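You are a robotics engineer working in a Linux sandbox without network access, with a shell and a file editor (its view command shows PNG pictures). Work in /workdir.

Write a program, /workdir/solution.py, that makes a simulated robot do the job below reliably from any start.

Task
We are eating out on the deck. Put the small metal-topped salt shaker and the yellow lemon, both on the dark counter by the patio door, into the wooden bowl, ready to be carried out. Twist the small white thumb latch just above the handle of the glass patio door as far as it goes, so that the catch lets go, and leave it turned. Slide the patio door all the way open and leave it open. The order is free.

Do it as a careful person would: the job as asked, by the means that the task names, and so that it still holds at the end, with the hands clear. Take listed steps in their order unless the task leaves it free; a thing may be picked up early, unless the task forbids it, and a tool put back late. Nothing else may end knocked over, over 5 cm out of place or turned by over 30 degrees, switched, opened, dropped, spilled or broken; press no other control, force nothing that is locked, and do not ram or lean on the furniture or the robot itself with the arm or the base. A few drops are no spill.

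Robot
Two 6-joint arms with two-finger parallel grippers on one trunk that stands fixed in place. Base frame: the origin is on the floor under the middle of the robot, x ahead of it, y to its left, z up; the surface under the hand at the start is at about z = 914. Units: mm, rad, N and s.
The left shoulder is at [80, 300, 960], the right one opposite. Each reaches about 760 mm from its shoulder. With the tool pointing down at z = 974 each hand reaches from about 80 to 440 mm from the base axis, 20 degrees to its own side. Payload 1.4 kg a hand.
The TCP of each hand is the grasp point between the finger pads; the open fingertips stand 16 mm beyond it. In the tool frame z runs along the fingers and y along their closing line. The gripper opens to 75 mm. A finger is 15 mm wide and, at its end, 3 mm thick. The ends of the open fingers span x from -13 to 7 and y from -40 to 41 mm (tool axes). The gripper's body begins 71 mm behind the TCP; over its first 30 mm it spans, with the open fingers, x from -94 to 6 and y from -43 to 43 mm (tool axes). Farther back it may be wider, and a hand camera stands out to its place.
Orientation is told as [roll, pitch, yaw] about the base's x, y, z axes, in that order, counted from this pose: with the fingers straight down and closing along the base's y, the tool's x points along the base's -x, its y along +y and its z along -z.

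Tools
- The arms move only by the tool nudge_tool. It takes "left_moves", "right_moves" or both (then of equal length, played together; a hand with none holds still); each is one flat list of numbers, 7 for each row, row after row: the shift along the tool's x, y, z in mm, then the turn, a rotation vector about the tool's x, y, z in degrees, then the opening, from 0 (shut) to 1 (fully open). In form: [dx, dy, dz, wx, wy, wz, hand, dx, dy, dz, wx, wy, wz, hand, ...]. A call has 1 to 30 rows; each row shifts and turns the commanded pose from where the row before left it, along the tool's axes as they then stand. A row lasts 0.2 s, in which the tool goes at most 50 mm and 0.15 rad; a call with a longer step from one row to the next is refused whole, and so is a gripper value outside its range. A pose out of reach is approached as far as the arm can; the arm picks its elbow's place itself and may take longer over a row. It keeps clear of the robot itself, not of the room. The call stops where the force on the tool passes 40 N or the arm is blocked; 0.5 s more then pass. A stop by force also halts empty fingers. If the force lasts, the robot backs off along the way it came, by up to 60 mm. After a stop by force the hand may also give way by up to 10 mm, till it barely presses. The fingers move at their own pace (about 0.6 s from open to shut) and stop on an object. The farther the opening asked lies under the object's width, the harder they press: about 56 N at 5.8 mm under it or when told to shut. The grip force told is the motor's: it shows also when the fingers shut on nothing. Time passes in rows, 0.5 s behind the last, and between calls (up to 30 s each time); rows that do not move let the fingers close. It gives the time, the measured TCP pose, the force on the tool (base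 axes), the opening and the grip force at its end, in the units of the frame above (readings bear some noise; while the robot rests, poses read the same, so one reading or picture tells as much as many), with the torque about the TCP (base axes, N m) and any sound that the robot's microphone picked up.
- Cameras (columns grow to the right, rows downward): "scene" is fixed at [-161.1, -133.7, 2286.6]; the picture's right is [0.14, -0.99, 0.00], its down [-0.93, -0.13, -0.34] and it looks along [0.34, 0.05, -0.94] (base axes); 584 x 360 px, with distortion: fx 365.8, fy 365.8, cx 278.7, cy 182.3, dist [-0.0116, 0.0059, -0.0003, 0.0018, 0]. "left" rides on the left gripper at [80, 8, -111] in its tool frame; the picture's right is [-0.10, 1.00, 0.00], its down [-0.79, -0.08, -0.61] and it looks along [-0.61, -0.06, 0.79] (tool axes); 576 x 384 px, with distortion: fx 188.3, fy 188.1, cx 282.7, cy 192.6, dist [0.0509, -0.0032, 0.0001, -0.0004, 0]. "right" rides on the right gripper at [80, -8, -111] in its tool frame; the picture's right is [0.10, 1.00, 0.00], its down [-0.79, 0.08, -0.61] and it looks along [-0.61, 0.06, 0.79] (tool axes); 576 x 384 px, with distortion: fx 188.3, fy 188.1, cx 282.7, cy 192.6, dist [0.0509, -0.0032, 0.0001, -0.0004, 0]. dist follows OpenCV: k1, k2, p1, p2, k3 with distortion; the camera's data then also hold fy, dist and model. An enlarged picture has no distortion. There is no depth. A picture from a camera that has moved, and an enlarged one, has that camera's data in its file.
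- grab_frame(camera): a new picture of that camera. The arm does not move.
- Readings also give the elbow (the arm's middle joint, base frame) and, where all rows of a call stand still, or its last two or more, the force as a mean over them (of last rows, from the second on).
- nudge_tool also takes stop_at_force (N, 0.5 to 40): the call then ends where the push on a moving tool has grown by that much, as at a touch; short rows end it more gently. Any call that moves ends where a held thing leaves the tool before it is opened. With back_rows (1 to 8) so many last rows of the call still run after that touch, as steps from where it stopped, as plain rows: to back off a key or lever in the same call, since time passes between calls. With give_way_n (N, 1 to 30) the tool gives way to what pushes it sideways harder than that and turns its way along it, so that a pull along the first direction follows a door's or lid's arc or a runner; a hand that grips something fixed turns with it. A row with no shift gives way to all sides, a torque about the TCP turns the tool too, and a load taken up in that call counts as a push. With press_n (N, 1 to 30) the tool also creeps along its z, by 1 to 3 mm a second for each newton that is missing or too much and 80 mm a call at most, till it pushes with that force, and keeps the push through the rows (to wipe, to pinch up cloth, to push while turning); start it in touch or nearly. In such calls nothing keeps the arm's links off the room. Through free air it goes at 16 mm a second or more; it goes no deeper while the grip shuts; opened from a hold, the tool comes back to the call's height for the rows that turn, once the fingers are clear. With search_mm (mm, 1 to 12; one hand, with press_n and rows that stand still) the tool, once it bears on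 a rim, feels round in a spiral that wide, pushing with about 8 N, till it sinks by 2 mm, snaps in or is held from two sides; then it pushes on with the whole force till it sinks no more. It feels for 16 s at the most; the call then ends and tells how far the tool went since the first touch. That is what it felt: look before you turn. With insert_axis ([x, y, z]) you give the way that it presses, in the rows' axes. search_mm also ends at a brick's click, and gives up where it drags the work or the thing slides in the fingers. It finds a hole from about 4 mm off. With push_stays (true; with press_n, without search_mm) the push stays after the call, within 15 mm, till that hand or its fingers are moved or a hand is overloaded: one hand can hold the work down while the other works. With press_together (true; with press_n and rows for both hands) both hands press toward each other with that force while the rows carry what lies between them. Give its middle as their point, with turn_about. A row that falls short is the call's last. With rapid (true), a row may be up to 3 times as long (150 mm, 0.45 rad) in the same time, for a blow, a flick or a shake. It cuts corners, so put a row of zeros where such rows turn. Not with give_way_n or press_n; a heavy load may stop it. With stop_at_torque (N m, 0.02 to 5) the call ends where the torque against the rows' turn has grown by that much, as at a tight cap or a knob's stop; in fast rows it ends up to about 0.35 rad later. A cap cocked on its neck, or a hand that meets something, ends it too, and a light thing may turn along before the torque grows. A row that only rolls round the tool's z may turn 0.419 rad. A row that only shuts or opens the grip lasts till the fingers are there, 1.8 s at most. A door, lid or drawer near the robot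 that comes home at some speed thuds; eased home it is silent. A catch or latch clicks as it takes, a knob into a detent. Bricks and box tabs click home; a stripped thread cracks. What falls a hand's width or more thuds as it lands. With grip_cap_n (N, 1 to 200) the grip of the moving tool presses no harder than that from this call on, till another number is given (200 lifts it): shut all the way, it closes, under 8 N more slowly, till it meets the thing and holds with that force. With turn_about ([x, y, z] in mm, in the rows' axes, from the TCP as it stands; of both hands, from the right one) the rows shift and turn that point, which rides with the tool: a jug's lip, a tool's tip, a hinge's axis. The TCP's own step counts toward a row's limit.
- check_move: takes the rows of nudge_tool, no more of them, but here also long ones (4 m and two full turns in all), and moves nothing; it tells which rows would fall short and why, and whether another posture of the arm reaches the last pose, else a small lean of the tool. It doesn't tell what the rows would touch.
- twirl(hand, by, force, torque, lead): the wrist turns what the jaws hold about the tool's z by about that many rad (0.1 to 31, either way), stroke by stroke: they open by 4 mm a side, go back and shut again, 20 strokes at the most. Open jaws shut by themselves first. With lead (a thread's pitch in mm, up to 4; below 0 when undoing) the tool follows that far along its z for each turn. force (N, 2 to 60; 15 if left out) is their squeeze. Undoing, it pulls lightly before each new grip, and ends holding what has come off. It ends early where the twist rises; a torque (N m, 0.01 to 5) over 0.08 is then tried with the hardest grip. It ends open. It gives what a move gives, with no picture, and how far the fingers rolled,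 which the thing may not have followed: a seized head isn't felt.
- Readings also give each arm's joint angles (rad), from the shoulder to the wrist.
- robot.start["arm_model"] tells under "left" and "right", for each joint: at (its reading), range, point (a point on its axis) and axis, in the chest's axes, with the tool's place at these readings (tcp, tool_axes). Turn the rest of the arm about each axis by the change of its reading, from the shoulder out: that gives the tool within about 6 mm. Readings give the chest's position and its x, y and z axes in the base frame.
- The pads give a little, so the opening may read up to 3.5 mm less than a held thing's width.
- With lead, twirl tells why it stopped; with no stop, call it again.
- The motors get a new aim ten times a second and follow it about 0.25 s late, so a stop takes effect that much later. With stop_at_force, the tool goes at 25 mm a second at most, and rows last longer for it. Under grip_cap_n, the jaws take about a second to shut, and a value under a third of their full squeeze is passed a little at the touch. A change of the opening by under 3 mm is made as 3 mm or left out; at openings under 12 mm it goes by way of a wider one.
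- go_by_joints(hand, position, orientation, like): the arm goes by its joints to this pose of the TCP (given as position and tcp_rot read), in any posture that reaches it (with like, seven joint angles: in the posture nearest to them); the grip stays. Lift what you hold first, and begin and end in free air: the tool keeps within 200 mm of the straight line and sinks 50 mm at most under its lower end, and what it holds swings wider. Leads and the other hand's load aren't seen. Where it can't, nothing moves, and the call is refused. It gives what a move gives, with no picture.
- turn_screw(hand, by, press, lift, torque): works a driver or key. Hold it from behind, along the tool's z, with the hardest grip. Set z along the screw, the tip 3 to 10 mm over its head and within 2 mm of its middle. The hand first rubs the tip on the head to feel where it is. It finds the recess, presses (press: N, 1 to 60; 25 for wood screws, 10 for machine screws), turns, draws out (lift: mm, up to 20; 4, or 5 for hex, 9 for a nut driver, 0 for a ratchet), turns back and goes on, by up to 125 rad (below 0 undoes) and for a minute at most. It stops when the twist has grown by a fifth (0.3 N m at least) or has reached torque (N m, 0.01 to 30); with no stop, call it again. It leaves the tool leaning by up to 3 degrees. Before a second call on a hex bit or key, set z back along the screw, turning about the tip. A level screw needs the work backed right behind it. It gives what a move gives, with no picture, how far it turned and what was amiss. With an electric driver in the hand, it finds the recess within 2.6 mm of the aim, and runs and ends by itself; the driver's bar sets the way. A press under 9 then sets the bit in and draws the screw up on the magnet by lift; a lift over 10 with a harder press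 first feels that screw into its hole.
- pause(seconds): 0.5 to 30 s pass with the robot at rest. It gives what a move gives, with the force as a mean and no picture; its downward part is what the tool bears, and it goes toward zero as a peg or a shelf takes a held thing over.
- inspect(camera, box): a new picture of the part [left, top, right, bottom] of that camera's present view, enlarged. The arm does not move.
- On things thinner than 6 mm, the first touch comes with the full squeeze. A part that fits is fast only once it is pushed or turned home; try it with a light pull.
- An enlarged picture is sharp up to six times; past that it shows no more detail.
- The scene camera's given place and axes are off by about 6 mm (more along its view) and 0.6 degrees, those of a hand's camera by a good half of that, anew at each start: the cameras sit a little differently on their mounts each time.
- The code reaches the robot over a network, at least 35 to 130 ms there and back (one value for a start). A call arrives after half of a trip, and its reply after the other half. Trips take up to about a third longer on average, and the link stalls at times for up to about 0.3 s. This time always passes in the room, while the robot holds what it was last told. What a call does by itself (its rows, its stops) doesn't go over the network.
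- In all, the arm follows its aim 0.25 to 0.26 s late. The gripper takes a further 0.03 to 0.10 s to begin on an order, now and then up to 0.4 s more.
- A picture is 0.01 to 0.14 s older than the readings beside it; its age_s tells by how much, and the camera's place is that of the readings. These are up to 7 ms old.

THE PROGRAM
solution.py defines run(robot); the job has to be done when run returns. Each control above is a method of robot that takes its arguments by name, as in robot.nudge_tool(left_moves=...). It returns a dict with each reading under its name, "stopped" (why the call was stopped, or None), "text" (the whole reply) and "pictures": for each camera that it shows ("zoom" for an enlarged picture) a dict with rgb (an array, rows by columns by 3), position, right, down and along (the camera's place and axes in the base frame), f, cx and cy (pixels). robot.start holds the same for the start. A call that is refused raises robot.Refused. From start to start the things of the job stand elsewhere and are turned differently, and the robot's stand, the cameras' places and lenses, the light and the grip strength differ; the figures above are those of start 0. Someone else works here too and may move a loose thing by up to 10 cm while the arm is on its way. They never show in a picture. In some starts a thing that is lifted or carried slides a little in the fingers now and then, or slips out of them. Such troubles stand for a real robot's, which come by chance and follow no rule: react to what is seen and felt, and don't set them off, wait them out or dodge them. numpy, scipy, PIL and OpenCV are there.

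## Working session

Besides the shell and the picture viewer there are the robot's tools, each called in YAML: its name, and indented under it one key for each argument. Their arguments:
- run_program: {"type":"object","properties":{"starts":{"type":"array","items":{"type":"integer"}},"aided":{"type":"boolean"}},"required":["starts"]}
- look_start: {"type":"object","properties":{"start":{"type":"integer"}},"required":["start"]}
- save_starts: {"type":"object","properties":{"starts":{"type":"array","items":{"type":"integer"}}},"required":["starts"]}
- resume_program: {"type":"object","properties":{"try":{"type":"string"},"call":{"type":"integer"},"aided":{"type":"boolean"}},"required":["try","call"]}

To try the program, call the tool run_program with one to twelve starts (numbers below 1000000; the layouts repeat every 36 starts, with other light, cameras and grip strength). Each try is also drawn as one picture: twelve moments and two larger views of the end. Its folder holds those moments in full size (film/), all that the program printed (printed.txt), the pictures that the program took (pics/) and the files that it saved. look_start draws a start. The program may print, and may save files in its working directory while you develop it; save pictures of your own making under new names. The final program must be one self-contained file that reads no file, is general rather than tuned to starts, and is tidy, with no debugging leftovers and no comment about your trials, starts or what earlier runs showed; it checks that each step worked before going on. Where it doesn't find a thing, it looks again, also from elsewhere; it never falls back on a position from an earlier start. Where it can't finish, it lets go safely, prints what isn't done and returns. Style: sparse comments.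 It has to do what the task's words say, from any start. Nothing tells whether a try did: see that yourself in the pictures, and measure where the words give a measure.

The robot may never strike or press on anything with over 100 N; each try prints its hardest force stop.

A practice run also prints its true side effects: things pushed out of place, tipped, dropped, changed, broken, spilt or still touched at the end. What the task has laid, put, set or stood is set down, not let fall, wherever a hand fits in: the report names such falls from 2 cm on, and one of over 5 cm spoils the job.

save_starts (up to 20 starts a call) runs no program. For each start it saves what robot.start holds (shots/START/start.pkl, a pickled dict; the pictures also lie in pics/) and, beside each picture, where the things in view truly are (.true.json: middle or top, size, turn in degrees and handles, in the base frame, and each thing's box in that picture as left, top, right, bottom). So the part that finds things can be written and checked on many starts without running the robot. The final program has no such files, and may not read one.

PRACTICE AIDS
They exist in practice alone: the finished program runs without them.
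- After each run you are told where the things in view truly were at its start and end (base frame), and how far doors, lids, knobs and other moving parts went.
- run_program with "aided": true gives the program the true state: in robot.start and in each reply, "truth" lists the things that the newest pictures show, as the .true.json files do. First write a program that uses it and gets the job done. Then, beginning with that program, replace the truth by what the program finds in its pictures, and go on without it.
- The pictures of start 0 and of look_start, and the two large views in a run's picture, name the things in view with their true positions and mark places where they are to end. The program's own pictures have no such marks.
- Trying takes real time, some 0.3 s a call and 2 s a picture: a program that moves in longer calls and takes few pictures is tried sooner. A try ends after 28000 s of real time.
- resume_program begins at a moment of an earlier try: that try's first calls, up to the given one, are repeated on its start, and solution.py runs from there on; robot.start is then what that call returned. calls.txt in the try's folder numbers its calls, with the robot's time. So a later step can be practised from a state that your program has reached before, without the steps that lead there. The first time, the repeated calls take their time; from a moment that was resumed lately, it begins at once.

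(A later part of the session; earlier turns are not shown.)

```bash
cd /workdir && cat src/a_arm.py src/d_door.py src/e_main.py src/dbg.py
```

```text
"""Put the salt shaker and the lemon into the bowl, undo the latch and slide the patio door open."""
import contextlib
import warnings

import cv2
import numpy as np
from scipy.ndimage import map_coordinates
from scipy.spatial.transform import Rotation

X, Y, Z = np.eye(3)
FINGERS_DOWN = np.diag([-1.0, 1.0, -1.0])
FULL_OPENING = 75.0

# Arm geometry (mm, rad); joints: turn, shoulder, elbow, wrist pitch, wrist yaw, roll.
HIP, UPPER, FORE, BEND, LINK, HAND, CRANK = 20.0, 264.0, 252.24, 0.24018, 74.0, 166.3, 44.0
LOW = np.array([-2.58, -1.535, 0.035, -1.535, -1.535, -2.059])
HIGH = np.array([2.58, 2.059, 3.054, 1.535, 1.535, 2.059])
STIFFNESS = np.array([80.0, 80.0, 80.0, 10.0, 10.0, 10.0])
MOST_LEAD = np.array([0.04, 0.05, 0.05, 0.1, 0.1, 0.1])
UP = np.array([0, -0.22, 0, 0, 0, 0])


class Failed(Exception):
    """A step could not be done."""


def turn(vector):
    return Rotation.from_rotvec(vector).as_matrix()


def turn_between(start, end):
    return Rotation.from_matrix(start.T @ end).as_rotvec()


def norm(vector):
    return np.linalg.norm(vector, axis=-1)


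def tool(heading, tilt, roll=0.0):
    """Tool axes for fingers tilted up from straight down towards a heading (degrees)."""
    angles = np.stack(np.broadcast_arrays(heading, np.negative(tilt), np.negative(roll)), -1)
    return Rotation.from_euler('ZYZ', angles, degrees=True).as_matrix() @ FINGERS_DOWN


class Arm:
    """One arm: its readings, its kinematics and the pose it was last told to hold."""

    def __init__(self, robot, side):
        self.robot, self.side = robot, side
        self.sign = 1 if side == 'right' else -1
        self.base = np.array([60.0, -300.0 * self.sign, 960.0])
        self.read(robot.start)
        self.aim = self.p, self.R
        self.grip = FULL_OPENING

    def read(self, reply):
        def get(name):
            return np.array(reply[f'{self.side}_{name}'], float)

        self.p = get('position')
        self.R = Rotation.from_euler('xyz', get('tcp_rot')).as_matrix() @ FINGERS_DOWN
        q, s = get('joint angles'), self.sign
        self.q = np.array([s * q[0], q[1], q[3], q[4], s * (np.pi / 2 - q[5]), s * q[6]])
        self.force, self.torque = get('ft_force'), get('torque')
        self.opening = float(get('opening'))
        self.stopped, self.text = reply.get('stopped'), reply.get('text', '')

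    def ik(self, p, R):
        """Joint angles for TCP poses; NaN where out of reach."""
        x, z = R[..., 0], R[..., 2]
        wrist = p - HAND * z - CRANK * x - self.base
        heading = np.arctan2(wrist[..., 1], wrist[..., 0])
        c, s = np.cos(heading), np.sin(heading)
        yaw = np.arcsin(np.clip(c * z[..., 1] - s * z[..., 0], -1, 1))
        pitch = np.arctan2(-z[..., 2], c * z[..., 0] + s * z[..., 1])
        out = norm(wrist[..., :2]) - HIP - LINK * np.cos(pitch)
        up = wrist[..., 2] + LINK * np.sin(pitch)
        span = np.hypot(out, up)
        with np.errstate(invalid='ignore'):
            shoulder = np.arctan2(out, up) - np.arccos((UPPER**2 + span**2 - FORE**2) / (2 * UPPER * span))
            elbow = np.pi + BEND - np.arccos((UPPER**2 + FORE**2 - span**2) / (2 * UPPER * FORE))
        under = np.stack([-np.sin(pitch) * c, -np.sin(pitch) * s, -np.cos(pitch)], -1)
        roll = np.arctan2(-(R[..., 1] * under).sum(-1), (x * under).sum(-1))
        return np.stack([heading, shoulder, elbow, pitch - shoulder - elbow + np.pi / 2, yaw, roll], -1)

    def fk(self, q):
        heading, shoulder, elbow, bend, yaw, roll = q
        pitch, fore = shoulder + elbow + bend - np.pi / 2, shoulder + elbow - np.pi / 2 - BEND
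        out = HIP + UPPER * np.sin(shoulder) + FORE * np.cos(fore) + LINK * np.cos(pitch)
        up = UPPER * np.cos(shoulder) - FORE * np.sin(fore) - LINK * np.sin(pitch)
        R = Rotation.from_euler('ZYZ', [heading, pitch, yaw]).as_matrix() @ turn(np.pi / 2 * Y) @ turn(roll * Z)
        return self.base + [out * np.cos(heading), out * np.sin(heading), up] + R @ [CRANK, 0, HAND], R

    def reaches(self, p, R, margin=0.04):
        q = self.ik(p, R)
        return np.all((q > LOW + margin) & (q < HIGH - margin), axis=-1) & (q[..., 2] > 0.55)

    def play(self, poses=(), grip=None, hold=0, **options):
        """Lead the aim through the poses, a row each, then keep it still for some rows."""
        if grip is not None:
            self.grip = float(np.clip(grip, 0, FULL_OPENING))
        poses = list(poses)
        poses += [poses[-1] if poses else self.aim] * hold
        for first in range(0, len(poses), 30):
            rows = []
            for p, R in poses[first:first + 30]:
                shift, twist = self.aim[1].T @ (p - self.aim[0]), np.degrees(turn_between(self.aim[1], R))
                rows += [*np.round(shift, 6), *np.round(twist, 6), self.grip / FULL_OPENING]
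                self.aim = p, R
            self.read(self.robot.nudge_tool(**{f'{self.side}_moves': [float(v) for v in rows]}, **options))
            if self.stopped or 'press_n' in options:
                self.aim = self.p, self.R
            if self.stopped:
                return False
        return True

    def line(self, p, R=None, step=25.0, **options):
        p0, R0 = self.aim
        twist = turn_between(R0, R0 if R is None else R)
        rows = int(np.ceil(max(norm(p - p0) / step, norm(twist) / 0.1, 1)))
        return self.play([(p0 + (p - p0) * k / rows, R0 @ turn(twist * k / rows)) for k in range(1, rows + 1)], **options)

    def joint_path(self, start, end, step):
        """Poses along a straight line in joint space, close enough together to be rows."""
        for rows in range(1, 200):
            poses = [self.fk(start + (end - start) * k / rows) for k in range(rows + 1)]
            if all(norm(b[0] - a[0]) < step and norm(turn_between(a[1], b[1])) < 0.13 for a, b in zip(poses, poses[1:])):
                return poses[1:]
        raise Failed('a pose is out of reach')

    def through(self, postures, step=40.0, **options):
        postures = [self.ik(*self.aim), *postures]
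        return self.play([pose for a, b in zip(postures, postures[1:]) for pose in self.joint_path(a, b, step)], **options)

    def settle(self, p, R, tries=3, step=15.0):
        """Go to a nearby pose, aiming off by as much as friction and load keep the joints back."""
        goal = self.ik(p, R)
        if not np.isfinite(goal).all():
            raise Failed('a pose is out of reach')
        lead = 0.5 * (self.ik(*self.aim) - self.q)
        for _ in range(tries):
            lead = np.clip(lead, -MOST_LEAD, MOST_LEAD)
            if not self.through([np.clip(goal + lead, LOW + 0.01, HIGH - 0.01)], step):
                return False
            log('  settle', self.R.T @ (self.p - p), (1000 * lead).round(), (1000 * (goal - self.q)).round())
            if norm(self.R.T @ (self.p - p) / [4, 2.2, 4]) < 1:
                break
            lead += 0.7 * (goal - self.q)
        return True

    def view(self):
        return View(keep(self.robot.grab_frame(camera=self.side), self.side))

    def sync(self):
        """Make the robot's commanded pose exactly the aim; for free air only."""
        p, R = self.aim
        q, s = self.ik(p, R), self.sign
        with warnings.catch_warnings():
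            warnings.simplefilter('ignore')
            angles = Rotation.from_matrix(R @ FINGERS_DOWN).as_euler('xyz')
        like = [s * q[0], q[1], 0, q[2], q[3], np.pi / 2 - s * q[4], s * q[5]]
        with contextlib.suppress(self.robot.Refused):
            self.read(self.robot.go_by_joints(hand=self.side, position=p.tolist(), orientation=angles.tolist(),
                                              like=[float(v) for v in like]))

    def give(self, q, at):
        """How far each soft joint's aim must lead it, per newton that the hand exerts at a point."""
        p, R = self.fk(q)
        moved = [self.fk(q + step) for step in np.eye(6) * 1e-4]
        levers = np.array([p1 + R1 @ R.T @ (at - p) - at for p1, R1 in moved]) / 1e-4
        return levers / 1000 / STIFFNESS[:, None]

    def folded(self, heading):
        """A drawn-in posture, in which the arm can swing round above the counter and clear of the walls."""
        a = np.radians(heading)
        return self.ik(self.base + [290 * np.cos(a), 290 * np.sin(a), 180], tool(heading, 45))


class Room:
    """The door's frame: origin on the floor under the latch, x into the door, y the way it opens."""

    def __init__(self, origin, heading):
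        self.origin, self.heading = np.array(origin, float), heading
        self.axes = turn(np.radians(heading) * Z)
        self.into, self.along = self.axes[:, 0], self.axes[:, 1]

    def at(self, points):
        return self.origin + np.asarray(points, float) @ self.axes.T

    def local(self, points):
        return (np.asarray(points, float) - self.origin) @ self.axes


LATCH_HOLD, LATCH_TURN = np.array([0, 0, 1122.0]), 50
BAR, BAR_DEPTH, TRAVEL = np.array([-49.0, 35.0, 980.0]), 18.0, 740.0
STEADY_LEAD, FLEX = 0.16, 0.37


def draw_in(arm):
    return arm.through([arm.folded(np.degrees(arm.q[0]))])


def face(arm, leaf, target, latch, ajar=False):
    """Bring the hand before a point of the door's leaf and see the leaf from there."""
    R = tool(leaf.heading, 90)
    q = arm.ik(leaf.at(target - 130 * X), R)
    if not arm.through([arm.folded(np.degrees(arm.q[0])), arm.folded(np.degrees(q[0])), q], grip=55):
        raise Failed('the way to the door is blocked')
    arm.sync()
    fits = []
    for aside in (0, -45, 45):
        if aside:
            arm.line(leaf.at(target + [-140, aside, 0]))
        fits.append(find_leaf(arm.view(), leaf, target, 45 if ajar else 60, latch, ajar))
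        log('leaf', arm.side, leaf.local(fits[-1][0].origin), np.array(fits[-1][1:]).round(2).tolist())
        seen, _, angle, score = max(fits, key=lambda fit: fit[-1])
        if score > (0.55 if len(fits) < 3 else 0.42):
            return seen, angle
    raise Failed("the door's handle is nowhere to be seen")


def close_in(arm, leaf, target, latch, ajar=False):
    """See the leaf again from just before the point; gives its frame and the roll that sets the hand level."""
    arm.settle(leaf.at(target - 62 * X), tool(leaf.heading, 90), tries=2)
    seen, roll, angle, score = find_leaf(arm.view(), leaf, target, 12, latch, ajar)
    log('near', leaf.local(seen.origin), f'roll {roll:.1f} latch {angle} {score:.2f}')
    if score < 0.35:
        raise Failed("the door's handle is not where it was")
    return seen, roll


def twist_latch(arm, leaf, angle):
    """Grip the latch's paddle as it stands and roll the hand about its pivot till it meets its stop."""
    def pose(degrees, back):
        about = turn(-np.radians(degrees) * leaf.into)
        return leaf.at(LATCH_PIVOT - back * X) + about @ (LATCH_HOLD - LATCH_PIVOT), about @ tool(leaf.heading, 90)

    def turned():
        return -np.degrees(Rotation.from_matrix(arm.R @ tool(leaf.heading, 90).T).as_rotvec() @ leaf.into)

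    leaf, roll = close_in(arm, leaf, LATCH_HOLD, angle)
    first = angle + roll
    arm.play(grip=29, hold=1)
    arm.settle(*pose(first, 46))
    arm.play(hold=12, press_n=4)
    depth = -leaf.local(arm.p)[0]
    log('touch', leaf.local(arm.p), arm.force, arm.stopped)
    arm.line(*pose(first, depth + 2))
    arm.play(grip=0, hold=4, grip_cap_n=HARD_GRIP)
    if not 9 < arm.opening < 17:
        raise Failed('the latch is not in the grip')
    log('latch grip', arm.opening, leaf.local(arm.p), turned())
    aim = LATCH_TURN + roll
    arm.play([pose(degrees, depth + 2) for degrees in np.linspace(first, aim, 14)[1:]])
    log('latch', turned(), arm.torque, 'click' in arm.text, arm.stopped, arm.opening)
    while aim - turned() < 7 and aim < LATCH_TURN + 25:
        aim += 3
        arm.play([pose(aim, depth + 2)])
        log('latch', aim, turned(), arm.torque, 'click' in arm.text, arm.stopped, arm.opening)
    arm.line(*pose(turned() + 1, depth + 2))
    arm.play(grip=29, hold=3)
    arm.line(arm.aim[0] - 70 * leaf.into, step=15)


def undo_latch(arm, room):
    """Turn the latch till it is seen to stand at its stop; gives the door's frame as the hand saw it."""
    leaf, angle = face(arm, room, LATCH_HOLD, 0)
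    for _ in range(4):
        try:
            twist_latch(arm, leaf, angle if angle > 6 else 0)
        except Failed as trouble:
            print(f'Trying again: {trouble}.')
            arm.play(grip=29, hold=3)
            arm.line(arm.aim[0] - 60 * leaf.into, step=15)
        arm.line(leaf.at(LATCH_HOLD - 110 * X), tool(leaf.heading, 90), grip=55)
        leaf, _, angle, score = find_leaf(arm.view(), leaf, LATCH_HOLD, 20, LATCH_TURN)
        log('latch seen', angle, f'{score:.2f}')
        if angle >= LATCH_TURN - 6:
            return leaf
    raise Failed('the latch would not turn')


def bar_pose(room, bar, slant):
    R = tool(room.heading + slant, 90)
    return bar + BAR_DEPTH * R[..., 2], R


def slant_of(arm, room):
    z = room.axes.T @ arm.R[:, 2]
    return np.degrees(np.arctan2(z[1], z[0]))


def best_slant(arm, room, bar, side):
    """The hand's slant to the door that lines it up best with the slide, so that the soft wrist bears little."""
    beside_jamb = side > 0 and room.local(bar)[1] < 150
    slants = side * np.arange(30.0, 48.0 if beside_jamb else 71.0)
    worth = abs(slants)
    for ahead in (0, 80):
        q = arm.ik(*bar_pose(room, bar + ahead * room.along, slants))
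        worth = worth - 60 * np.maximum(1.1 - np.nan_to_num(q[:, 2]), 0) - 1000 * np.maximum(abs(q[:, 4] + 0.05) - 1.42, 0)
    return slants[np.argmax(worth)]


def take_bar(arm, room, bar, slant):
    """With the fingers round the bar, turn the hand to a slant and grip; gives the bar's place as felt."""
    start = slant_of(arm, room)
    arm.play(grip=44, hold=3)
    arm.line(*bar_pose(room, bar, start))
    arm.play([bar_pose(room, bar, s) for s in np.linspace(start, slant, int(abs(slant - start) / 6) + 2)[1:]])
    arm.sync()
    arm.play(grip=0, hold=4, grip_cap_n=HARD_GRIP)
    log('bar', slant, arm.opening, room.local(arm.p), room.local(arm.aim[0]), slant_of(arm, room).round())
    if not 10 < arm.opening < 24:
        raise Failed('the handle is not in the grip')
    across = arm.R[:, 1] * [1, 1, 0]
    return bar + across * ((arm.p - bar) @ across)


def heave(arm, room, bar, side, need, most):
    """Move the door on by a finger's width.

    The arm can keep up only STEADY_LEAD at its first joint. Leaning across the track spares that joint;
    where this isn't enough, the door gets a short tug instead of a steady pull."""
    outward = (bar - arm.base) * [1, 1, 0]
    outward /= norm(outward)

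    def felt(force):
        return np.hypot(0.92 * abs(force @ outward) + 10, 0.92 * np.cross(outward, force)[2] + 1.5)

    def posture(force):
        p = arm.p + FLEX * (force + arm.force) @ room.along * room.along
        q = arm.ik(np.r_[p[:2], room.at(BAR)[2]], tool(room.heading + slant_of(arm, room), 90))
        return np.clip((q if np.isfinite(q).all() else arm.q) + give @ force, LOW + 0.01, HIGH - 0.01)

    give = arm.give(arm.q, bar)
    ways = [room.along + side * across * room.into for across in np.arange(0.15, 0.66, 0.05)]
    for way in ways:
        if (need + 2.5) * give[0] @ way < STEADY_LEAD + 0.01 and felt((need + 2.5) * way) < most - 1.5:
            heave.info = f'glide k{abs(way @ room.into):.2f}'
            return arm.through([posture((need + 2.5) * way)], step=22, hold=2)
    way = ways[0]
    steady = posture(way * min(need, (STEADY_LEAD - 0.01) / (give[0] @ way)))
    peak = max(pull for pull in np.arange(20, min(need + 9, 39), 0.5) if felt(pull * way) < most)
    heave.info = f'tug {peak:.1f}'
    ramp = arm.joint_path(arm.ik(*arm.aim), steady, 25)
    return arm.play(ramp + [arm.fk(q) for q in [steady] * 2 + [posture(peak * way)] * 3 + [steady]], rapid=True)


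class Door:
    """The sliding door: how far it is open, and the force that it takes."""

    def __init__(self, left, right, room):
        self.left, self.right, self.room = left, right, room
        self.travel, self.need, self.most = 0.0, 21.0, 41.0

    def slide(self, arm, room, bar, side, until):
        """Lead the gripped handle along its track, pulling (side -1) or pushing (side 1), while this grip serves."""
        held, first, farthest, idle = arm.R.T @ (bar - arm.p), self.travel, self.travel, 0
        while self.travel < until and idle < (3 if self.travel > TRAVEL - 30 else 10):
            off = abs(slant_of(arm, room) - best_slant(arm, room, bar, side))
            if self.travel > first + 40 and (off > 12 or abs(arm.q[4]) > 1.48 or arm.q[2] < 0.6):
                break
            stop = '' if heave(arm, room, bar, side, self.need, self.most) else arm.stopped
            if stop:
                arm.sync()
            if arm.opening < 8:
                raise Failed('the handle slipped from the grip')
            bar = arm.p + arm.R @ held + FLEX * (arm.force @ room.along) * room.along
            bar[2] = room.at(BAR)[2]
            moved = room.local(bar)[1] - BAR[1] - self.travel
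            self.travel += moved
            log(f'{self.travel:.0f} s{slant_of(arm, room):.0f} need{self.need:.1f} {heave.info} d{moved:.1f}', (room.axes.T @ arm.force).round(), arm.torque, arm.opening, self.most, stop[11:50])
            idle, farthest = (idle + 1, farthest) if self.travel < farthest + 2.5 else (0, self.travel)
            self.most = np.clip(self.most + (-1 if 'force' in stop else moved < 6 and self.need > 29), 39, 48)
            self.need = min(self.need + np.interp(moved, [2, 8, 16, 30], [2, 0.3, 0, -1.5]), 34)
        self.need -= 2 * idle
        for _ in range(2):
            arm.through([arm.q], step=25)
        return bar, idle >= 3

    def work(self, arm, until):
        """Take the handle with one hand and move it so far along the track, or until it goes no farther."""
        ajar = bool(self.travel > 10)
        leaf, _ = face(arm, Room(self.room.at(self.travel * Y) * [1, 1, 0], self.room.heading), BAR, LATCH_TURN, ajar)
        try:
            leaf, _ = close_in(arm, leaf, BAR, LATCH_TURN, ajar)
            room, bar = Room(leaf.at(-self.travel * Y), leaf.heading), leaf.at(BAR)
            arm.line(*bar_pose(room, bar, 0), step=12, grip=44)
            middle, stuck = room.local(arm.base)[1] - BAR[1] + 10, False
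            while not stuck and self.travel < until:
                side = 1 if self.travel > middle - 15 else -1
                bar = take_bar(arm, room, bar, 0)
                bar = take_bar(arm, room, bar, best_slant(arm, room, bar, side))
                bar, stuck = self.slide(arm, room, bar, side, until if side > 0 else middle)
        finally:
            log('end', self.travel)
            arm.play(grip=44, hold=3)
            arm.line(arm.aim[0] - 60 * arm.aim[1][:, 2])
            arm.line(arm.aim[0] - 60 * leaf.into)
            draw_in(arm)

    def open(self):
        """The left hand does the work; the right one first brings the handle within its reach, if need be."""
        x, y, _ = self.room.local(self.left.base) - BAR
        for _ in range(5):
            try:
                if np.hypot(x, y - self.travel) > 675 and self.travel < y:
                    self.work(self.right, y - np.sqrt(660**2 - x**2))
                self.right.through([self.right.folded(np.degrees(self.right.q[0])), self.right.folded(self.room.heading - 40)])
                self.work(self.left, np.inf)
                if self.travel > TRAVEL - 30:
                    return
            except Failed as trouble:
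                print(f'Trying again: {trouble}.')
                log('TROUBLE', trouble)
        raise Failed(f'the door got only {self.travel:.0f} mm open')


def survey(robot, arms):
    """Draw both arms in and find the door's frame, looking again with them out of the way if need be."""
    room, score = find_room(View(robot.start['pictures']['scene']))
    for arm in arms:
        arm.through([arm.q + 1.5 * UP, arm.folded(np.degrees(arm.q[0]))])
    for spread in (0, 40):
        if score > 0.55:
            break
        for arm in arms:
            arm.through([arm.folded(-spread * arm.sign)])
        again = find_room(View(keep(robot.grab_frame(camera='scene'), 'scene')))
        room, score = max((room, score), again, key=lambda fit: fit[1])
    log('room', room.origin, room.heading, score)
    if score < 0.35:
        raise Failed('the door and the counter are nowhere to be seen')
    return room


def open_door(left, right, room):
    arm = right if right.reaches(room.at(LATCH_HOLD), tool(room.heading, 90)) else left
    leaf = undo_latch(arm, room)
    draw_in(arm)
    Door(left, right, leaf).open()


def job(robot):
    left, right = Arm(robot, 'left'), Arm(robot, 'right')
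    room = survey(robot, [right, left])
    for what, work in (('The lemon and the shaker are not both in the bowl', Counter(robot, right, room).fill_bowl),
                       ('The door is not unlatched and fully open', lambda: open_door(left, right, room))):
        try:
            work()
        except (Failed, robot.Refused) as trouble:
            print(f'{what}: {trouble}.')
        for arm in (left, right):
            draw_in(arm)


import pickle
np.set_printoptions(suppress=True, precision=1, linewidth=200)
LOG, SHOTS, NOW = [], [], [0]
def log(*a): LOG.append(f'{NOW[0]:5.0f} ' + ' '.join(str(x) for x in a))
def keep(reply, cam):
    pic = dict(reply['pictures'][cam]); pic['tag'] = f'{len(SHOTS)} {cam}'; pic['truth'] = {t['name']: t for t in reply.get('truth', [])}
    SHOTS.append(pic); log('pic', pic['tag']); return pic
_read = Arm.read
def _timed(self, reply):
    _read(self, reply); NOW[0] = reply['t']
    if self.stopped: log('STOP', self.side, self.stopped[:90])
Arm.read = _timed
def run(robot):
    try: job(robot)
    finally:
        open('log.txt', 'w').write('\n'.join(LOG) + '\n'); pickle.dump(SHOTS, open('shots.pkl', 'wb'))
        print('t', NOW[0], 'stops', sum('STOP' in l for l in LOG))
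```

```bash
cd /workdir && cat src/c3_counter.py src/b_plan.py
```

```text
SURE = {'lemon': 0.75, 'shaker': 0.52, 'bowl': 0.6}
WIDTH = {'lemon': (46, 73), 'shaker': (28, 46)}
GENTLE_GRIP, HARD_GRIP = 22, 200
HOVER = COUNTER + 205


class Counter:
    """The right arm's work at the counter. The things are kept where that hand's camera sees them."""

    def __init__(self, robot, arm, room):
        self.robot, self.arm, self.room = robot, arm, room
        self.things, self.in_bowl, self.tried = {}, set(), []
        self.load = self.grasp = None
        self.width, self.standing, self.upset = 0.0, True, False

    def others(self, *kinds):
        return [thing for thing in self.things.values() if thing.kind not in kinds]

    def check(self, went):
        """Raise unless the last move went through with the load still in the grip."""
        if self.load and self.arm.opening < self.width - 12:
            kind, self.load, self.upset = self.load.kind, None, True
            raise Failed(f'the {kind} slipped from the fingers')
        if not went:
            raise Failed(f'the hand was stopped: {self.arm.stopped}')

    def go(self, p, R):
        self.check(route(self.arm, self.room, self.others(), p, R, self.load))

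    def rise(self):
        """Straight up, clear of everything on the counter."""
        arm = self.arm
        steps = np.arange(arm.p[2] + 25, HOVER + 10, 25)
        return arm.through([arm.ik(*within_reach(arm, np.r_[arm.p[:2], z], arm.R)) for z in steps], step=30)

    def hover(self, point):
        x, y, _ = point - self.arm.base
        place = point - np.array([x, y, 0]) / np.hypot(x, y) * np.interp(np.hypot(x, y), [420, 680], [50, 150])
        self.go(*within_reach(self.arm, np.r_[place[:2], HOVER], tool(np.degrees(np.arctan2(y, x)), 33)))

    def overlook(self):
        """Find the things roughly with the scene camera, swinging the arm out of its way as needed."""
        arm, room = self.arm, self.room
        scene = View(self.robot.start['pictures']['scene'])
        corners = scene.pixels(room.at([[x, y, z] for x in (-640, -80) for y in (-370, -860) for z in (914, 1030)]))
        box = np.clip([np.nanmin(corners, 0), np.nanmax(corners, 0)], 0, scene.size).astype(int).ravel().tolist()
        guesses = [Thing(kind, room.at([-330, -580, COUNTER]), axis) for kind, axis in
                   [('bowl', Z), ('lemon', X), ('shaker', Z)] + [('shaker', X)] * self.upset if kind not in self.in_bowl]
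        for guess in guesses:
            guess.middle[2] += guess.height()
        found = {}
        for heading in (10, -100, 35):
            self.check(arm.through([arm.folded(np.degrees(arm.q[0])), arm.folded(room.heading + heading)]))
            view = View(keep(self.robot.inspect(camera='scene', box=box), 'zoom'))
            fits = [spot(view, room, guess, 500) for guess in guesses]
            fits.append(find_glass(view, room, [thing for thing, _ in fits]))
            for thing, score in fits:
                found[thing.kind] = max(found.get(thing.kind, (thing, 0)), (thing, score), key=lambda fit: fit[1])
            log('overlook', heading, [(k, t.middle.round(), t.axis.round(1), round(s, 2)) for k, (t, s) in found.items()])
            if all(score > SURE[kind] + 0.12 for kind, (_, score) in found.items() if kind in SURE):
                break
        self.things.update({kind: thing for kind, (thing, _) in found.items()})

    def glance(self, kind, carry_over):
        """Find a thing with the hand's camera, and any others in view; gives how far it is from where it was thought."""
        view, old = self.arm.view(), self.things[kind]
        new, score = spot(view, self.room, old, 220, firm=(0.05, 0.1))
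        log('glance', kind, new.middle, new.axis.round(2), f'{score:.2f}', new.middle - old.middle)
        if score < SURE[kind]:
            return view, np.inf
        self.things[kind], moved = new, norm(new.middle - old.middle)
        for other in self.others(kind, *self.in_bowl):
            if carry_over and moved < 75:
                other.middle[:2] += (new.middle - old.middle)[:2]
            other.middle[2] = new.middle[2] - new.height() + other.height()
            if other.kind in SURE:
                seen, score = spot(view, self.room, other, 120)
                log('   also', other.kind, seen.middle, f'{score:.2f}', seen.middle - other.middle)
                if score > SURE[other.kind] + 0.2:
                    self.things[other.kind] = seen
        return view, moved

    def seek(self, kind, carry_over=False):
        """Bring the hand over a thing and see it from there; if it isn't there, search the counter."""
        places = [self.room.at([x, y, COUNTER]) for x, y in ((-250, -450), (-250, -620), (-480, -650), (-480, -480))]
        for place in [None] + places:
            if place is not None:
                self.things[kind].middle[:2], carry_over = place[:2], False
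            for _ in range(3):
                self.hover(self.things[kind].middle)
                view, moved = self.glance(kind, carry_over)
                carry_over = False
                if moved < 55:
                    return view
                if moved == np.inf:
                    break
        raise Failed(f'the {kind} is nowhere to be seen')

    def sight(self, kind, within):
        """From close by, where the arm's own errors count least, see a thing again and shift all places to match."""
        view, thing = self.arm.view(), self.things[kind]
        seen, score = spot(view, self.room, thing, 70, firm=(0.3, 99))
        shift, ray = seen.middle - thing.middle, (thing.middle - view.position) / norm(thing.middle - view.position)
        log('sight', kind, seen.middle, seen.axis.round(2), f'{score:.2f}', shift)
        if score < SURE[kind] - 0.2 or norm(shift) > within:
            raise Failed(f'the {kind} is not where it was')
        shift -= (0.7 if kind == 'lemon' else 0.1) * (shift @ ray) * ray
        for thing in self.others():
            thing.middle += shift
        return shift

    def look_into_bowl(self, carry_over=False):
        view, bowl = self.seek('bowl', carry_over), self.things['bowl']
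        rim = view.pixels(bowl.middle + 78 * CIRCLE + BOWL_RIM / 2 * Z)
        mouth = cv2.fillPoly(np.zeros(view.rgb.shape[:2]), [np.nan_to_num(rim).astype(np.int32)], 1) > 0
        for kind, colour in [('lemon', 'lemon')] + [('shaker', 'pale')] * (not self.load):
            if self.load and self.load.kind == kind:
                continue
            rows, columns = np.nonzero(mouth & (cv2.medianBlur(tint(view.rgb, colour), 5) > 0.5))
            area = len(rows) * (norm(bowl.middle - view.position) / view.focal[0])**2
            log('in bowl', kind, f'{area:.0f}')
            if area < 300:
                self.in_bowl.discard(kind)
                continue
            self.in_bowl.add(kind)
            thing = self.things.setdefault(kind, Thing(kind, bowl.middle, X))
            thing.middle = view.ground([columns.mean(), rows.mean()], bowl.middle[2] + BOWL_FLOOR - BOWL_RIM / 2 + thing.height())[0]
            if kind == 'lemon':
                self.things[kind] = spot(view, self.room, thing, 40, firm=(8, 0.6), mouth=mouth)[0]
            log('   lies', self.things[kind].middle - bowl.middle, self.things[kind].axis.round(2))

    def plan(self, kind, like=None, without=None):
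        return plan_grasp(self.arm, self.room, self.things[kind], self.others(kind, without), self.tried, like)

    def pick(self, kind):
        arm = self.arm
        p, R, cost = self.plan(kind)
        log('plan', kind, p, f'{cost:.1f}')
        self.go(*drawn_back(arm, p, R, 70))
        self.tried.append(R)
        self.sight(kind, within=36)
        p, R, cost = self.plan(kind, like=R)
        log('plan', kind, p, f'{cost:.1f}')
        offset = p - self.things[kind].hold()
        self.check(arm.settle(*drawn_back(arm, p, R, 70), tries=1) and arm.settle(*drawn_back(arm, p, R, 34)))
        self.sight(kind, within=22)
        p = self.things[kind].hold() + offset
        if abs((p - arm.p) @ arm.R[:, 1] - (p - drawn_back(arm, p, R, 34)[0]) @ R[:, 1]) > 2.5:
            self.check(arm.settle(*drawn_back(arm, p, R, 34)))
        self.check(arm.settle(p, R, tries=2))
        arm.play(grip=0, hold=6, grip_cap_n=GENTLE_GRIP)
        log('gripped', arm.opening, arm.R.T @ (self.things[kind].middle - arm.p), arm.force)
        if not WIDTH[kind][0] < arm.opening < WIDTH[kind][1]:
            raise Failed(f'the {kind} is not well in the grip')
        thing, self.tried = self.things.pop(kind), []
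        self.load = Thing(kind, arm.R.T @ (thing.middle - arm.p) * [1, 0, 1], arm.R.T @ thing.axis)
        self.grasp, self.width, self.standing = (arm.p, arm.R), arm.opening, thing.upright()
        self.check(self.rise())

    def lower(self, places, R, into=None):
        """Take the load down through these places till it is borne, and let go of it."""
        arm = self.arm
        self.go(*within_reach(arm, np.r_[places[0][:2], max(places[0][2] + 75, HOVER - 15)], R))
        self.check(arm.settle(*within_reach(arm, places[0] + 45 * Z, R), tries=2))
        if into:
            places = places + self.sight(into, within=30)
        for place in places:
            self.check(arm.settle(*within_reach(arm, place, R), tries=1, step=10))
        for _ in range(4):
            height = arm.p[2]
            self.check(arm.through([arm.ik(*within_reach(arm, arm.aim[0] - 6 * Z, arm.aim[1]))]))
            log('down', arm.p - places[-1], arm.force, arm.opening)
            if height - arm.p[2] < 3:
                break
        load, self.load = self.load, None
        axis = Z if self.standing else arm.R @ load.axis * [1, 1, 0]
        self.things[load.kind] = Thing(load.kind, arm.p + arm.R @ load.middle, axis / norm(axis))
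        arm.play(grip=arm.opening + 12, hold=4)
        self.check(self.rise())
        arm.play(grip=FULL_OPENING, hold=1)

    def put_in_bowl(self):
        self.look_into_bowl()
        inside = [self.things[kind] for kind in self.in_bowl]
        way = plan_release(self.arm, self.load, self.standing, self.things['bowl'], inside, self.others('bowl', *self.in_bowl))
        self.lower(*way, into='bowl')

    def step(self, afresh):
        """Do what is next; gives the things that are not yet seen in the bowl."""
        if self.load:
            self.put_in_bowl()
        elif afresh:
            self.overlook()
        self.look_into_bowl(carry_over=afresh)
        wanted = [kind for kind in ('lemon', 'shaker') if kind not in self.in_bowl]
        if wanted:
            kind = wanted[0]
            self.seek(kind)
            if len(wanted) == 2 and self.plan('lemon')[2] > self.plan('lemon', without='shaker')[2] + 7:
                self.seek('shaker')
                self.pick('shaker')
                p, R = plan_parking(self.arm, self.room, self.load, self.grasp, self.others())
                self.lower([p + 25 * Z, p], R)
                self.seek(kind)
            self.pick(kind)
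        return wanted

    def fill_bowl(self):
        afresh = True
        for _ in range(12):
            try:
                if not self.step(afresh):
                    return
                afresh = False
            except Failed as trouble:
                print(f'Trying again: {trouble}.')
                log('TROUBLE', trouble)
                if not self.load:
                    self.arm.play(grip=FULL_OPENING, hold=3)
                self.rise()
                afresh = not self.load
        raise Failed('the bowl could not be filled')


COUNTER = 914.0
BOWL_FLOOR, BOWL_RIM = 8.0, 111.0
BOWL_WALL = np.array([[0, 7], [36, 7], [53, 16], [66, 35], [85, 108.0]])
BALLS = {'lemon': [(-26, 16), (-11, 26), (0, 29), (11, 26), (26, 16)], 'shaker': [(-26, 21), (0, 21), (26, 18)]}


def hand_balls(arm, opening):
    """The hand as balls in the tool's frame: x, y, z and radius."""
    balls = []
    for z, heel in [(15, -6), (0, -19), (-15, -29), (-30, -44), (-43, -59), (-55, -92), (-67, -92)]:
        inner, outer = opening / 2 + 1, opening / 2 + 2 + (16 - z) * 0.27
        for side in (-1, 1):
            balls += [[5, side * outer, z, 1], [heel / 2, side * outer, z, 1], [heel, side * inner, z, 1]]
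    balls += [[x, y, z, 10] for x in (-84, -44, -4) for y in (-33, 0, 33) for z in (-81, -95)]
    balls += [[-44, 0, -120, 34], [-44, 0, -166, 46], [5, 0, -120, 14], [30, 0, -120, 12], [55, 0, -120, 12]]
    return np.array(balls + [[80, -8 * arm.sign, -118, 22]], float)


class Thing:
    """The lemon, the shaker, the bowl or the drinking glass: its middle and its axis."""

    def __init__(self, kind, middle, axis):
        self.kind, self.middle, self.axis = kind, np.array(middle, float), np.array(axis, float)

    def upright(self):
        return self.axis[2] > 0.7

    def height(self):
        """How high its middle lies over what it rests on."""
        return {'lemon': 28.5, 'shaker': 44.0 if self.upright() else 20.0, 'bowl': BOWL_RIM / 2, 'glass': 46.0}[self.kind]

    def hold(self):
        return self.middle + 11 * Z * (self.kind == 'shaker' and self.upright())

    def balls(self):
        return np.array([[*(self.middle + at * self.axis), radius] for at, radius in BALLS[self.kind]])

    def distance(self, points):
        offset = points - self.middle
        if self.kind == 'bowl':
            spot = np.stack([norm(offset[..., :2]), offset[..., 2] + BOWL_RIM / 2], -1)[..., None, :] - BOWL_WALL[:-1]
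            edges = np.diff(BOWL_WALL, axis=0)
            share = np.clip((spot * edges).sum(-1) / (edges**2).sum(-1), 0, 1)
            return norm(spot - share[..., None] * edges).min(-1) - 4
        if self.kind == 'glass':
            return np.maximum(norm(offset[..., :2]) - 48, offset[..., 2] - 48)
        balls = self.balls()
        return (norm(points[..., None, :] - balls[:, :3]) - balls[:, 3]).min(-1)


def placed(balls, p, R):
    return p[..., None, :] + np.swapaxes(R @ balls[:, :3].T, -1, -2)


def gap(things, balls, p, R):
    """Least distance from the hand's balls at each pose to the things."""
    points = placed(balls, p, R)
    return np.min([np.full(p.shape[:-1], 99.0)] + [(t.distance(points) - balls[:, 3]).min(-1) for t in things], axis=0)


def room_gap(room, level, balls, p, R):
    """Least distance to the counter and its back wall."""
    x, _, z = np.moveaxis(room.local(placed(balls, p, R)), -1, 0)
    return (np.minimum(z - level, -55 - x) - balls[:, 3]).min(-1)


def short(have, want):
    return np.maximum(1 - have / want, 0)**2


def strain(arm, p, R):
    """A cost for postures near the joints' ends or at full stretch; infinite out of reach."""
    q = arm.ik(p, R)
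    cost = short(np.minimum(q - LOW, HIGH - q), 0.2).sum(-1) + 2 * short(q[..., 2] - 0.5, 0.4) + 0.1 * (q[..., 4:]**2).sum(-1)
    return np.where(arm.reaches(p, R), cost, np.inf)


def within_reach(arm, p, R):
    """The poses, with the fingers tilted outward as far as it takes to reach them."""
    pivot = np.cross(p - arm.base, Z)
    pivot /= norm(pivot)[..., None]
    for _ in range(20):
        R = turn(0.04 * pivot * ~arm.reaches(p, R, 0.07)[..., None]) @ R
    return p, R


def drawn_back(arm, p, R, distance):
    """The poses from which the hand comes in to these, half from behind and half from above."""
    way = Z - R[..., 2]
    return within_reach(arm, p + distance * way / norm(way)[..., None], R)


def tools(arm, point, tilts, rolls):
    heading = np.degrees(np.arctan2(point[1] - arm.base[1], point[0] - arm.base[0]))
    return tool(*[angles.ravel() for angles in np.meshgrid(heading + np.arange(-96, 97, 8.0), tilts, rolls)])


def best(cost, keep, *arrays):
    order = np.argsort(cost)[:keep]
    order = order[np.isfinite(cost[order])]
    if not len(order):
        raise Failed('it is out of reach')
    return [array[order] for array in (cost, *arrays)]


def plan_grasp(arm, room, thing, others, unlike=(), like=None):
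    """The best pose to grip a thing across its axis, and its cost."""
    R = tools(arm, thing.middle, np.arange(8, 73, 4.0), np.arange(-180, 180, 6.0))
    skew, slope = np.degrees(np.arcsin(np.clip(abs(R[:, :, 1] @ np.array([thing.axis, Z]).T), 0, 1))).T
    lean = np.degrees(np.arctan2(R[:, 2, 0], -R[:, 2, 2]))
    cost = (skew / (14 if thing.kind == 'lemon' else 5))**2 + (slope / 25)**2 + ((lean + 30) / 25)**2
    if like is None:
        cost += sum(2.0 * ((R * other).sum((1, 2)) > 2.8) for other in unlike)
    else:
        cost += 8 * (3 - (R * like).sum((1, 2)))
    cost, R = best(np.where(skew < 42, cost, np.inf), 40000, R)
    R, cost, back = np.tile(R, (2, 1, 1)), np.r_[cost, cost + 0.7], np.repeat([0, 7], len(cost))
    p = thing.hold() + 4 * R[:, :, 0] - back[:, None] * R[:, :, 2]
    cost, p, R = best(cost + strain(arm, p, R), 1200, p, R)
    balls = hand_balls(arm, FULL_OPENING)
    way = [(p, R), drawn_back(arm, p, R, 35), drawn_back(arm, p, R, 70)]
    cost += 12 * short(room_gap(room, thing.middle[2] - thing.height(), balls, p, R), 9) + 0.3 * strain(arm, *way[-1])
    cost += 20 * short(np.min([gap(others, balls, *pose) for pose in way], axis=0), 24)
    sight = np.linspace(placed(balls[-1:], *way[1])[:, 0], thing.middle, 9, axis=1)[:, :-1]
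    cost += sum(np.minimum(2 * short(other.distance(sight).min(-1), 15), 3) for other in others)
    cost, p, R = best(cost, 1, p, R)
    return p[0], R[0], cost[0]


def plan_release(arm, load, standing, bowl, inside, around):
    """The way down into the bowl for a load that is given in the tool's frame: the TCP's places and the tool's axes."""
    floor = bowl.middle + (BOWL_FLOOR - BOWL_RIM / 2) * Z
    R = tools(arm, bowl.middle, np.arange(0, 65, 4.0), np.arange(-90, 91, 6.0))
    R = R if standing else R[::7]
    slope = np.degrees(np.arcsin(np.clip(R[:, 2] @ load.axis, -1, 1)))
    cost = ((90 - slope) / 4)**2 if standing else (slope / 22)**2
    cost, R = best(cost + strain(arm, floor + 45 * Z, R), 150 if standing else 600, R)
    lying = [thing.axis for thing in inside if not thing.upright()]
    beside = np.cross(np.broadcast_to(lying[0], (len(R), 3)), Z) if lying else R[:, :, 1] * [1, 1, 0]
    beside /= norm(beside)[:, None]
    ways = []
    for side in (beside, -beside):
        if standing:
            # Down along the wall, so that the shaker's foot rolls the lemon aside instead of landing on it.
            clear = np.clip(side @ (inside[0].middle - floor) + 55 if inside else 0 * cost, 12, 44)
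            steps = [np.minimum(out, clear)[:, None] * side + (44 + up) * Z for out, up in ((44, 50), (38, 26), (30, 10), (24, 0))]
            ways.append((steps, (clear / 20)**2))
            continue
        for out, lift in [(20, 4), (30, 12), (38, 24), (30, 36)] if inside else [(0, 0), (9, 0), (16, 0), (9, 8)]:
            steps = [out * side + (Thing(load.kind, floor, X).height() + lift + up) * Z for up in (50, 26, 10, 0)]
            squeeze = short(gap([bowl, *inside], load.balls(), floor + steps[-1] - R @ load.middle, R) + 12, 8)
            ways.append((steps, (lift / 6)**2 + 8 * squeeze - 0.15 * min(out, 20)))
    places = np.concatenate([floor + np.stack(steps, 1) - (R @ load.middle)[:, None] for steps, _ in ways])
    cost, R = np.concatenate([cost + extra for _, extra in ways]), np.tile(R, (len(ways), 1, 1))
    hand = hand_balls(arm, arm.opening + 10)
    free = np.minimum(gap([bowl, *inside, *around], hand, places[:, -1], R), gap([bowl], hand, *within_reach(arm, places[:, 0], R)))
    cost += 20 * short(free, 12) + strain(arm, places[:, -1], R)
    _, places, R = best(cost, 1, places, R)
    return places[0], R[0]


def plan_parking(arm, room, load, grasp, others):
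    """A pose to stand the load down on the counter, well away from the other things."""
    p, R = grasp
    middle = p + R @ load.middle
    spots = room.at([[x, y, middle[2]] for x in range(-560, -120, 20) for y in range(-640, -425, 20)])
    (x0, y0, _), (x, y, _) = middle - arm.base, (spots - arm.base).T
    R = turn((np.arctan2(y, x) - np.arctan2(y0, x0))[:, None] * Z) @ R
    p = spots - R @ load.middle
    cost = strain(arm, p, R) + norm(spots - middle) / 150 + 20 * short(gap(others, hand_balls(arm, FULL_OPENING), p, R), 30)
    cost += sum(30 * short(thing.distance(spots), 190 if thing.kind == 'lemon' else 70) for thing in others)
    _, p, R = best(cost, 1, p, R)
    return p[0], R[0]


def route(arm, room, things, p, R, load=None):
    """Go to a pose by the joints, over the things and clear of the walls, by the simplest way that is free."""
    def free(p, R):
        return np.minimum(gap(things, balls, p, R), room_gap(room, COUNTER, balls, p, R))

    def room_left(way):
        stops = np.array([start, *way, goal])
        qs = np.concatenate([np.linspace(a, b, 13)[1:] for a, b in zip(stops, stops[1:])])[:-1]
        ps, Rs = map(np.array, zip(*map(arm.fk, qs)))
        wanted = np.minimum(free(*arm.aim) + 0.15 * norm(ps - arm.aim[0]), free(p, R) + 0.15 * norm(ps - p))
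        return min((free(ps, Rs) - np.minimum(wanted, 35)).min(), -5)

    balls = np.vstack([hand_balls(arm, arm.opening), *([load.balls()] if load else [])])
    start, goal = arm.ik(*arm.aim), arm.ik(p, R)
    if not np.isfinite(goal).all():
        raise Failed('a pose is out of reach')
    drawn_in = [arm.folded(np.degrees(q[0])) for q in (start, goal)]
    ways = [[], [start + UP], [goal + UP], [start + UP, goal + UP], [start + 2 * UP, goal + 2 * UP], [start + UP, *drawn_in, goal + UP]]
    return arm.through([*max(ways, key=room_left), goal])
```

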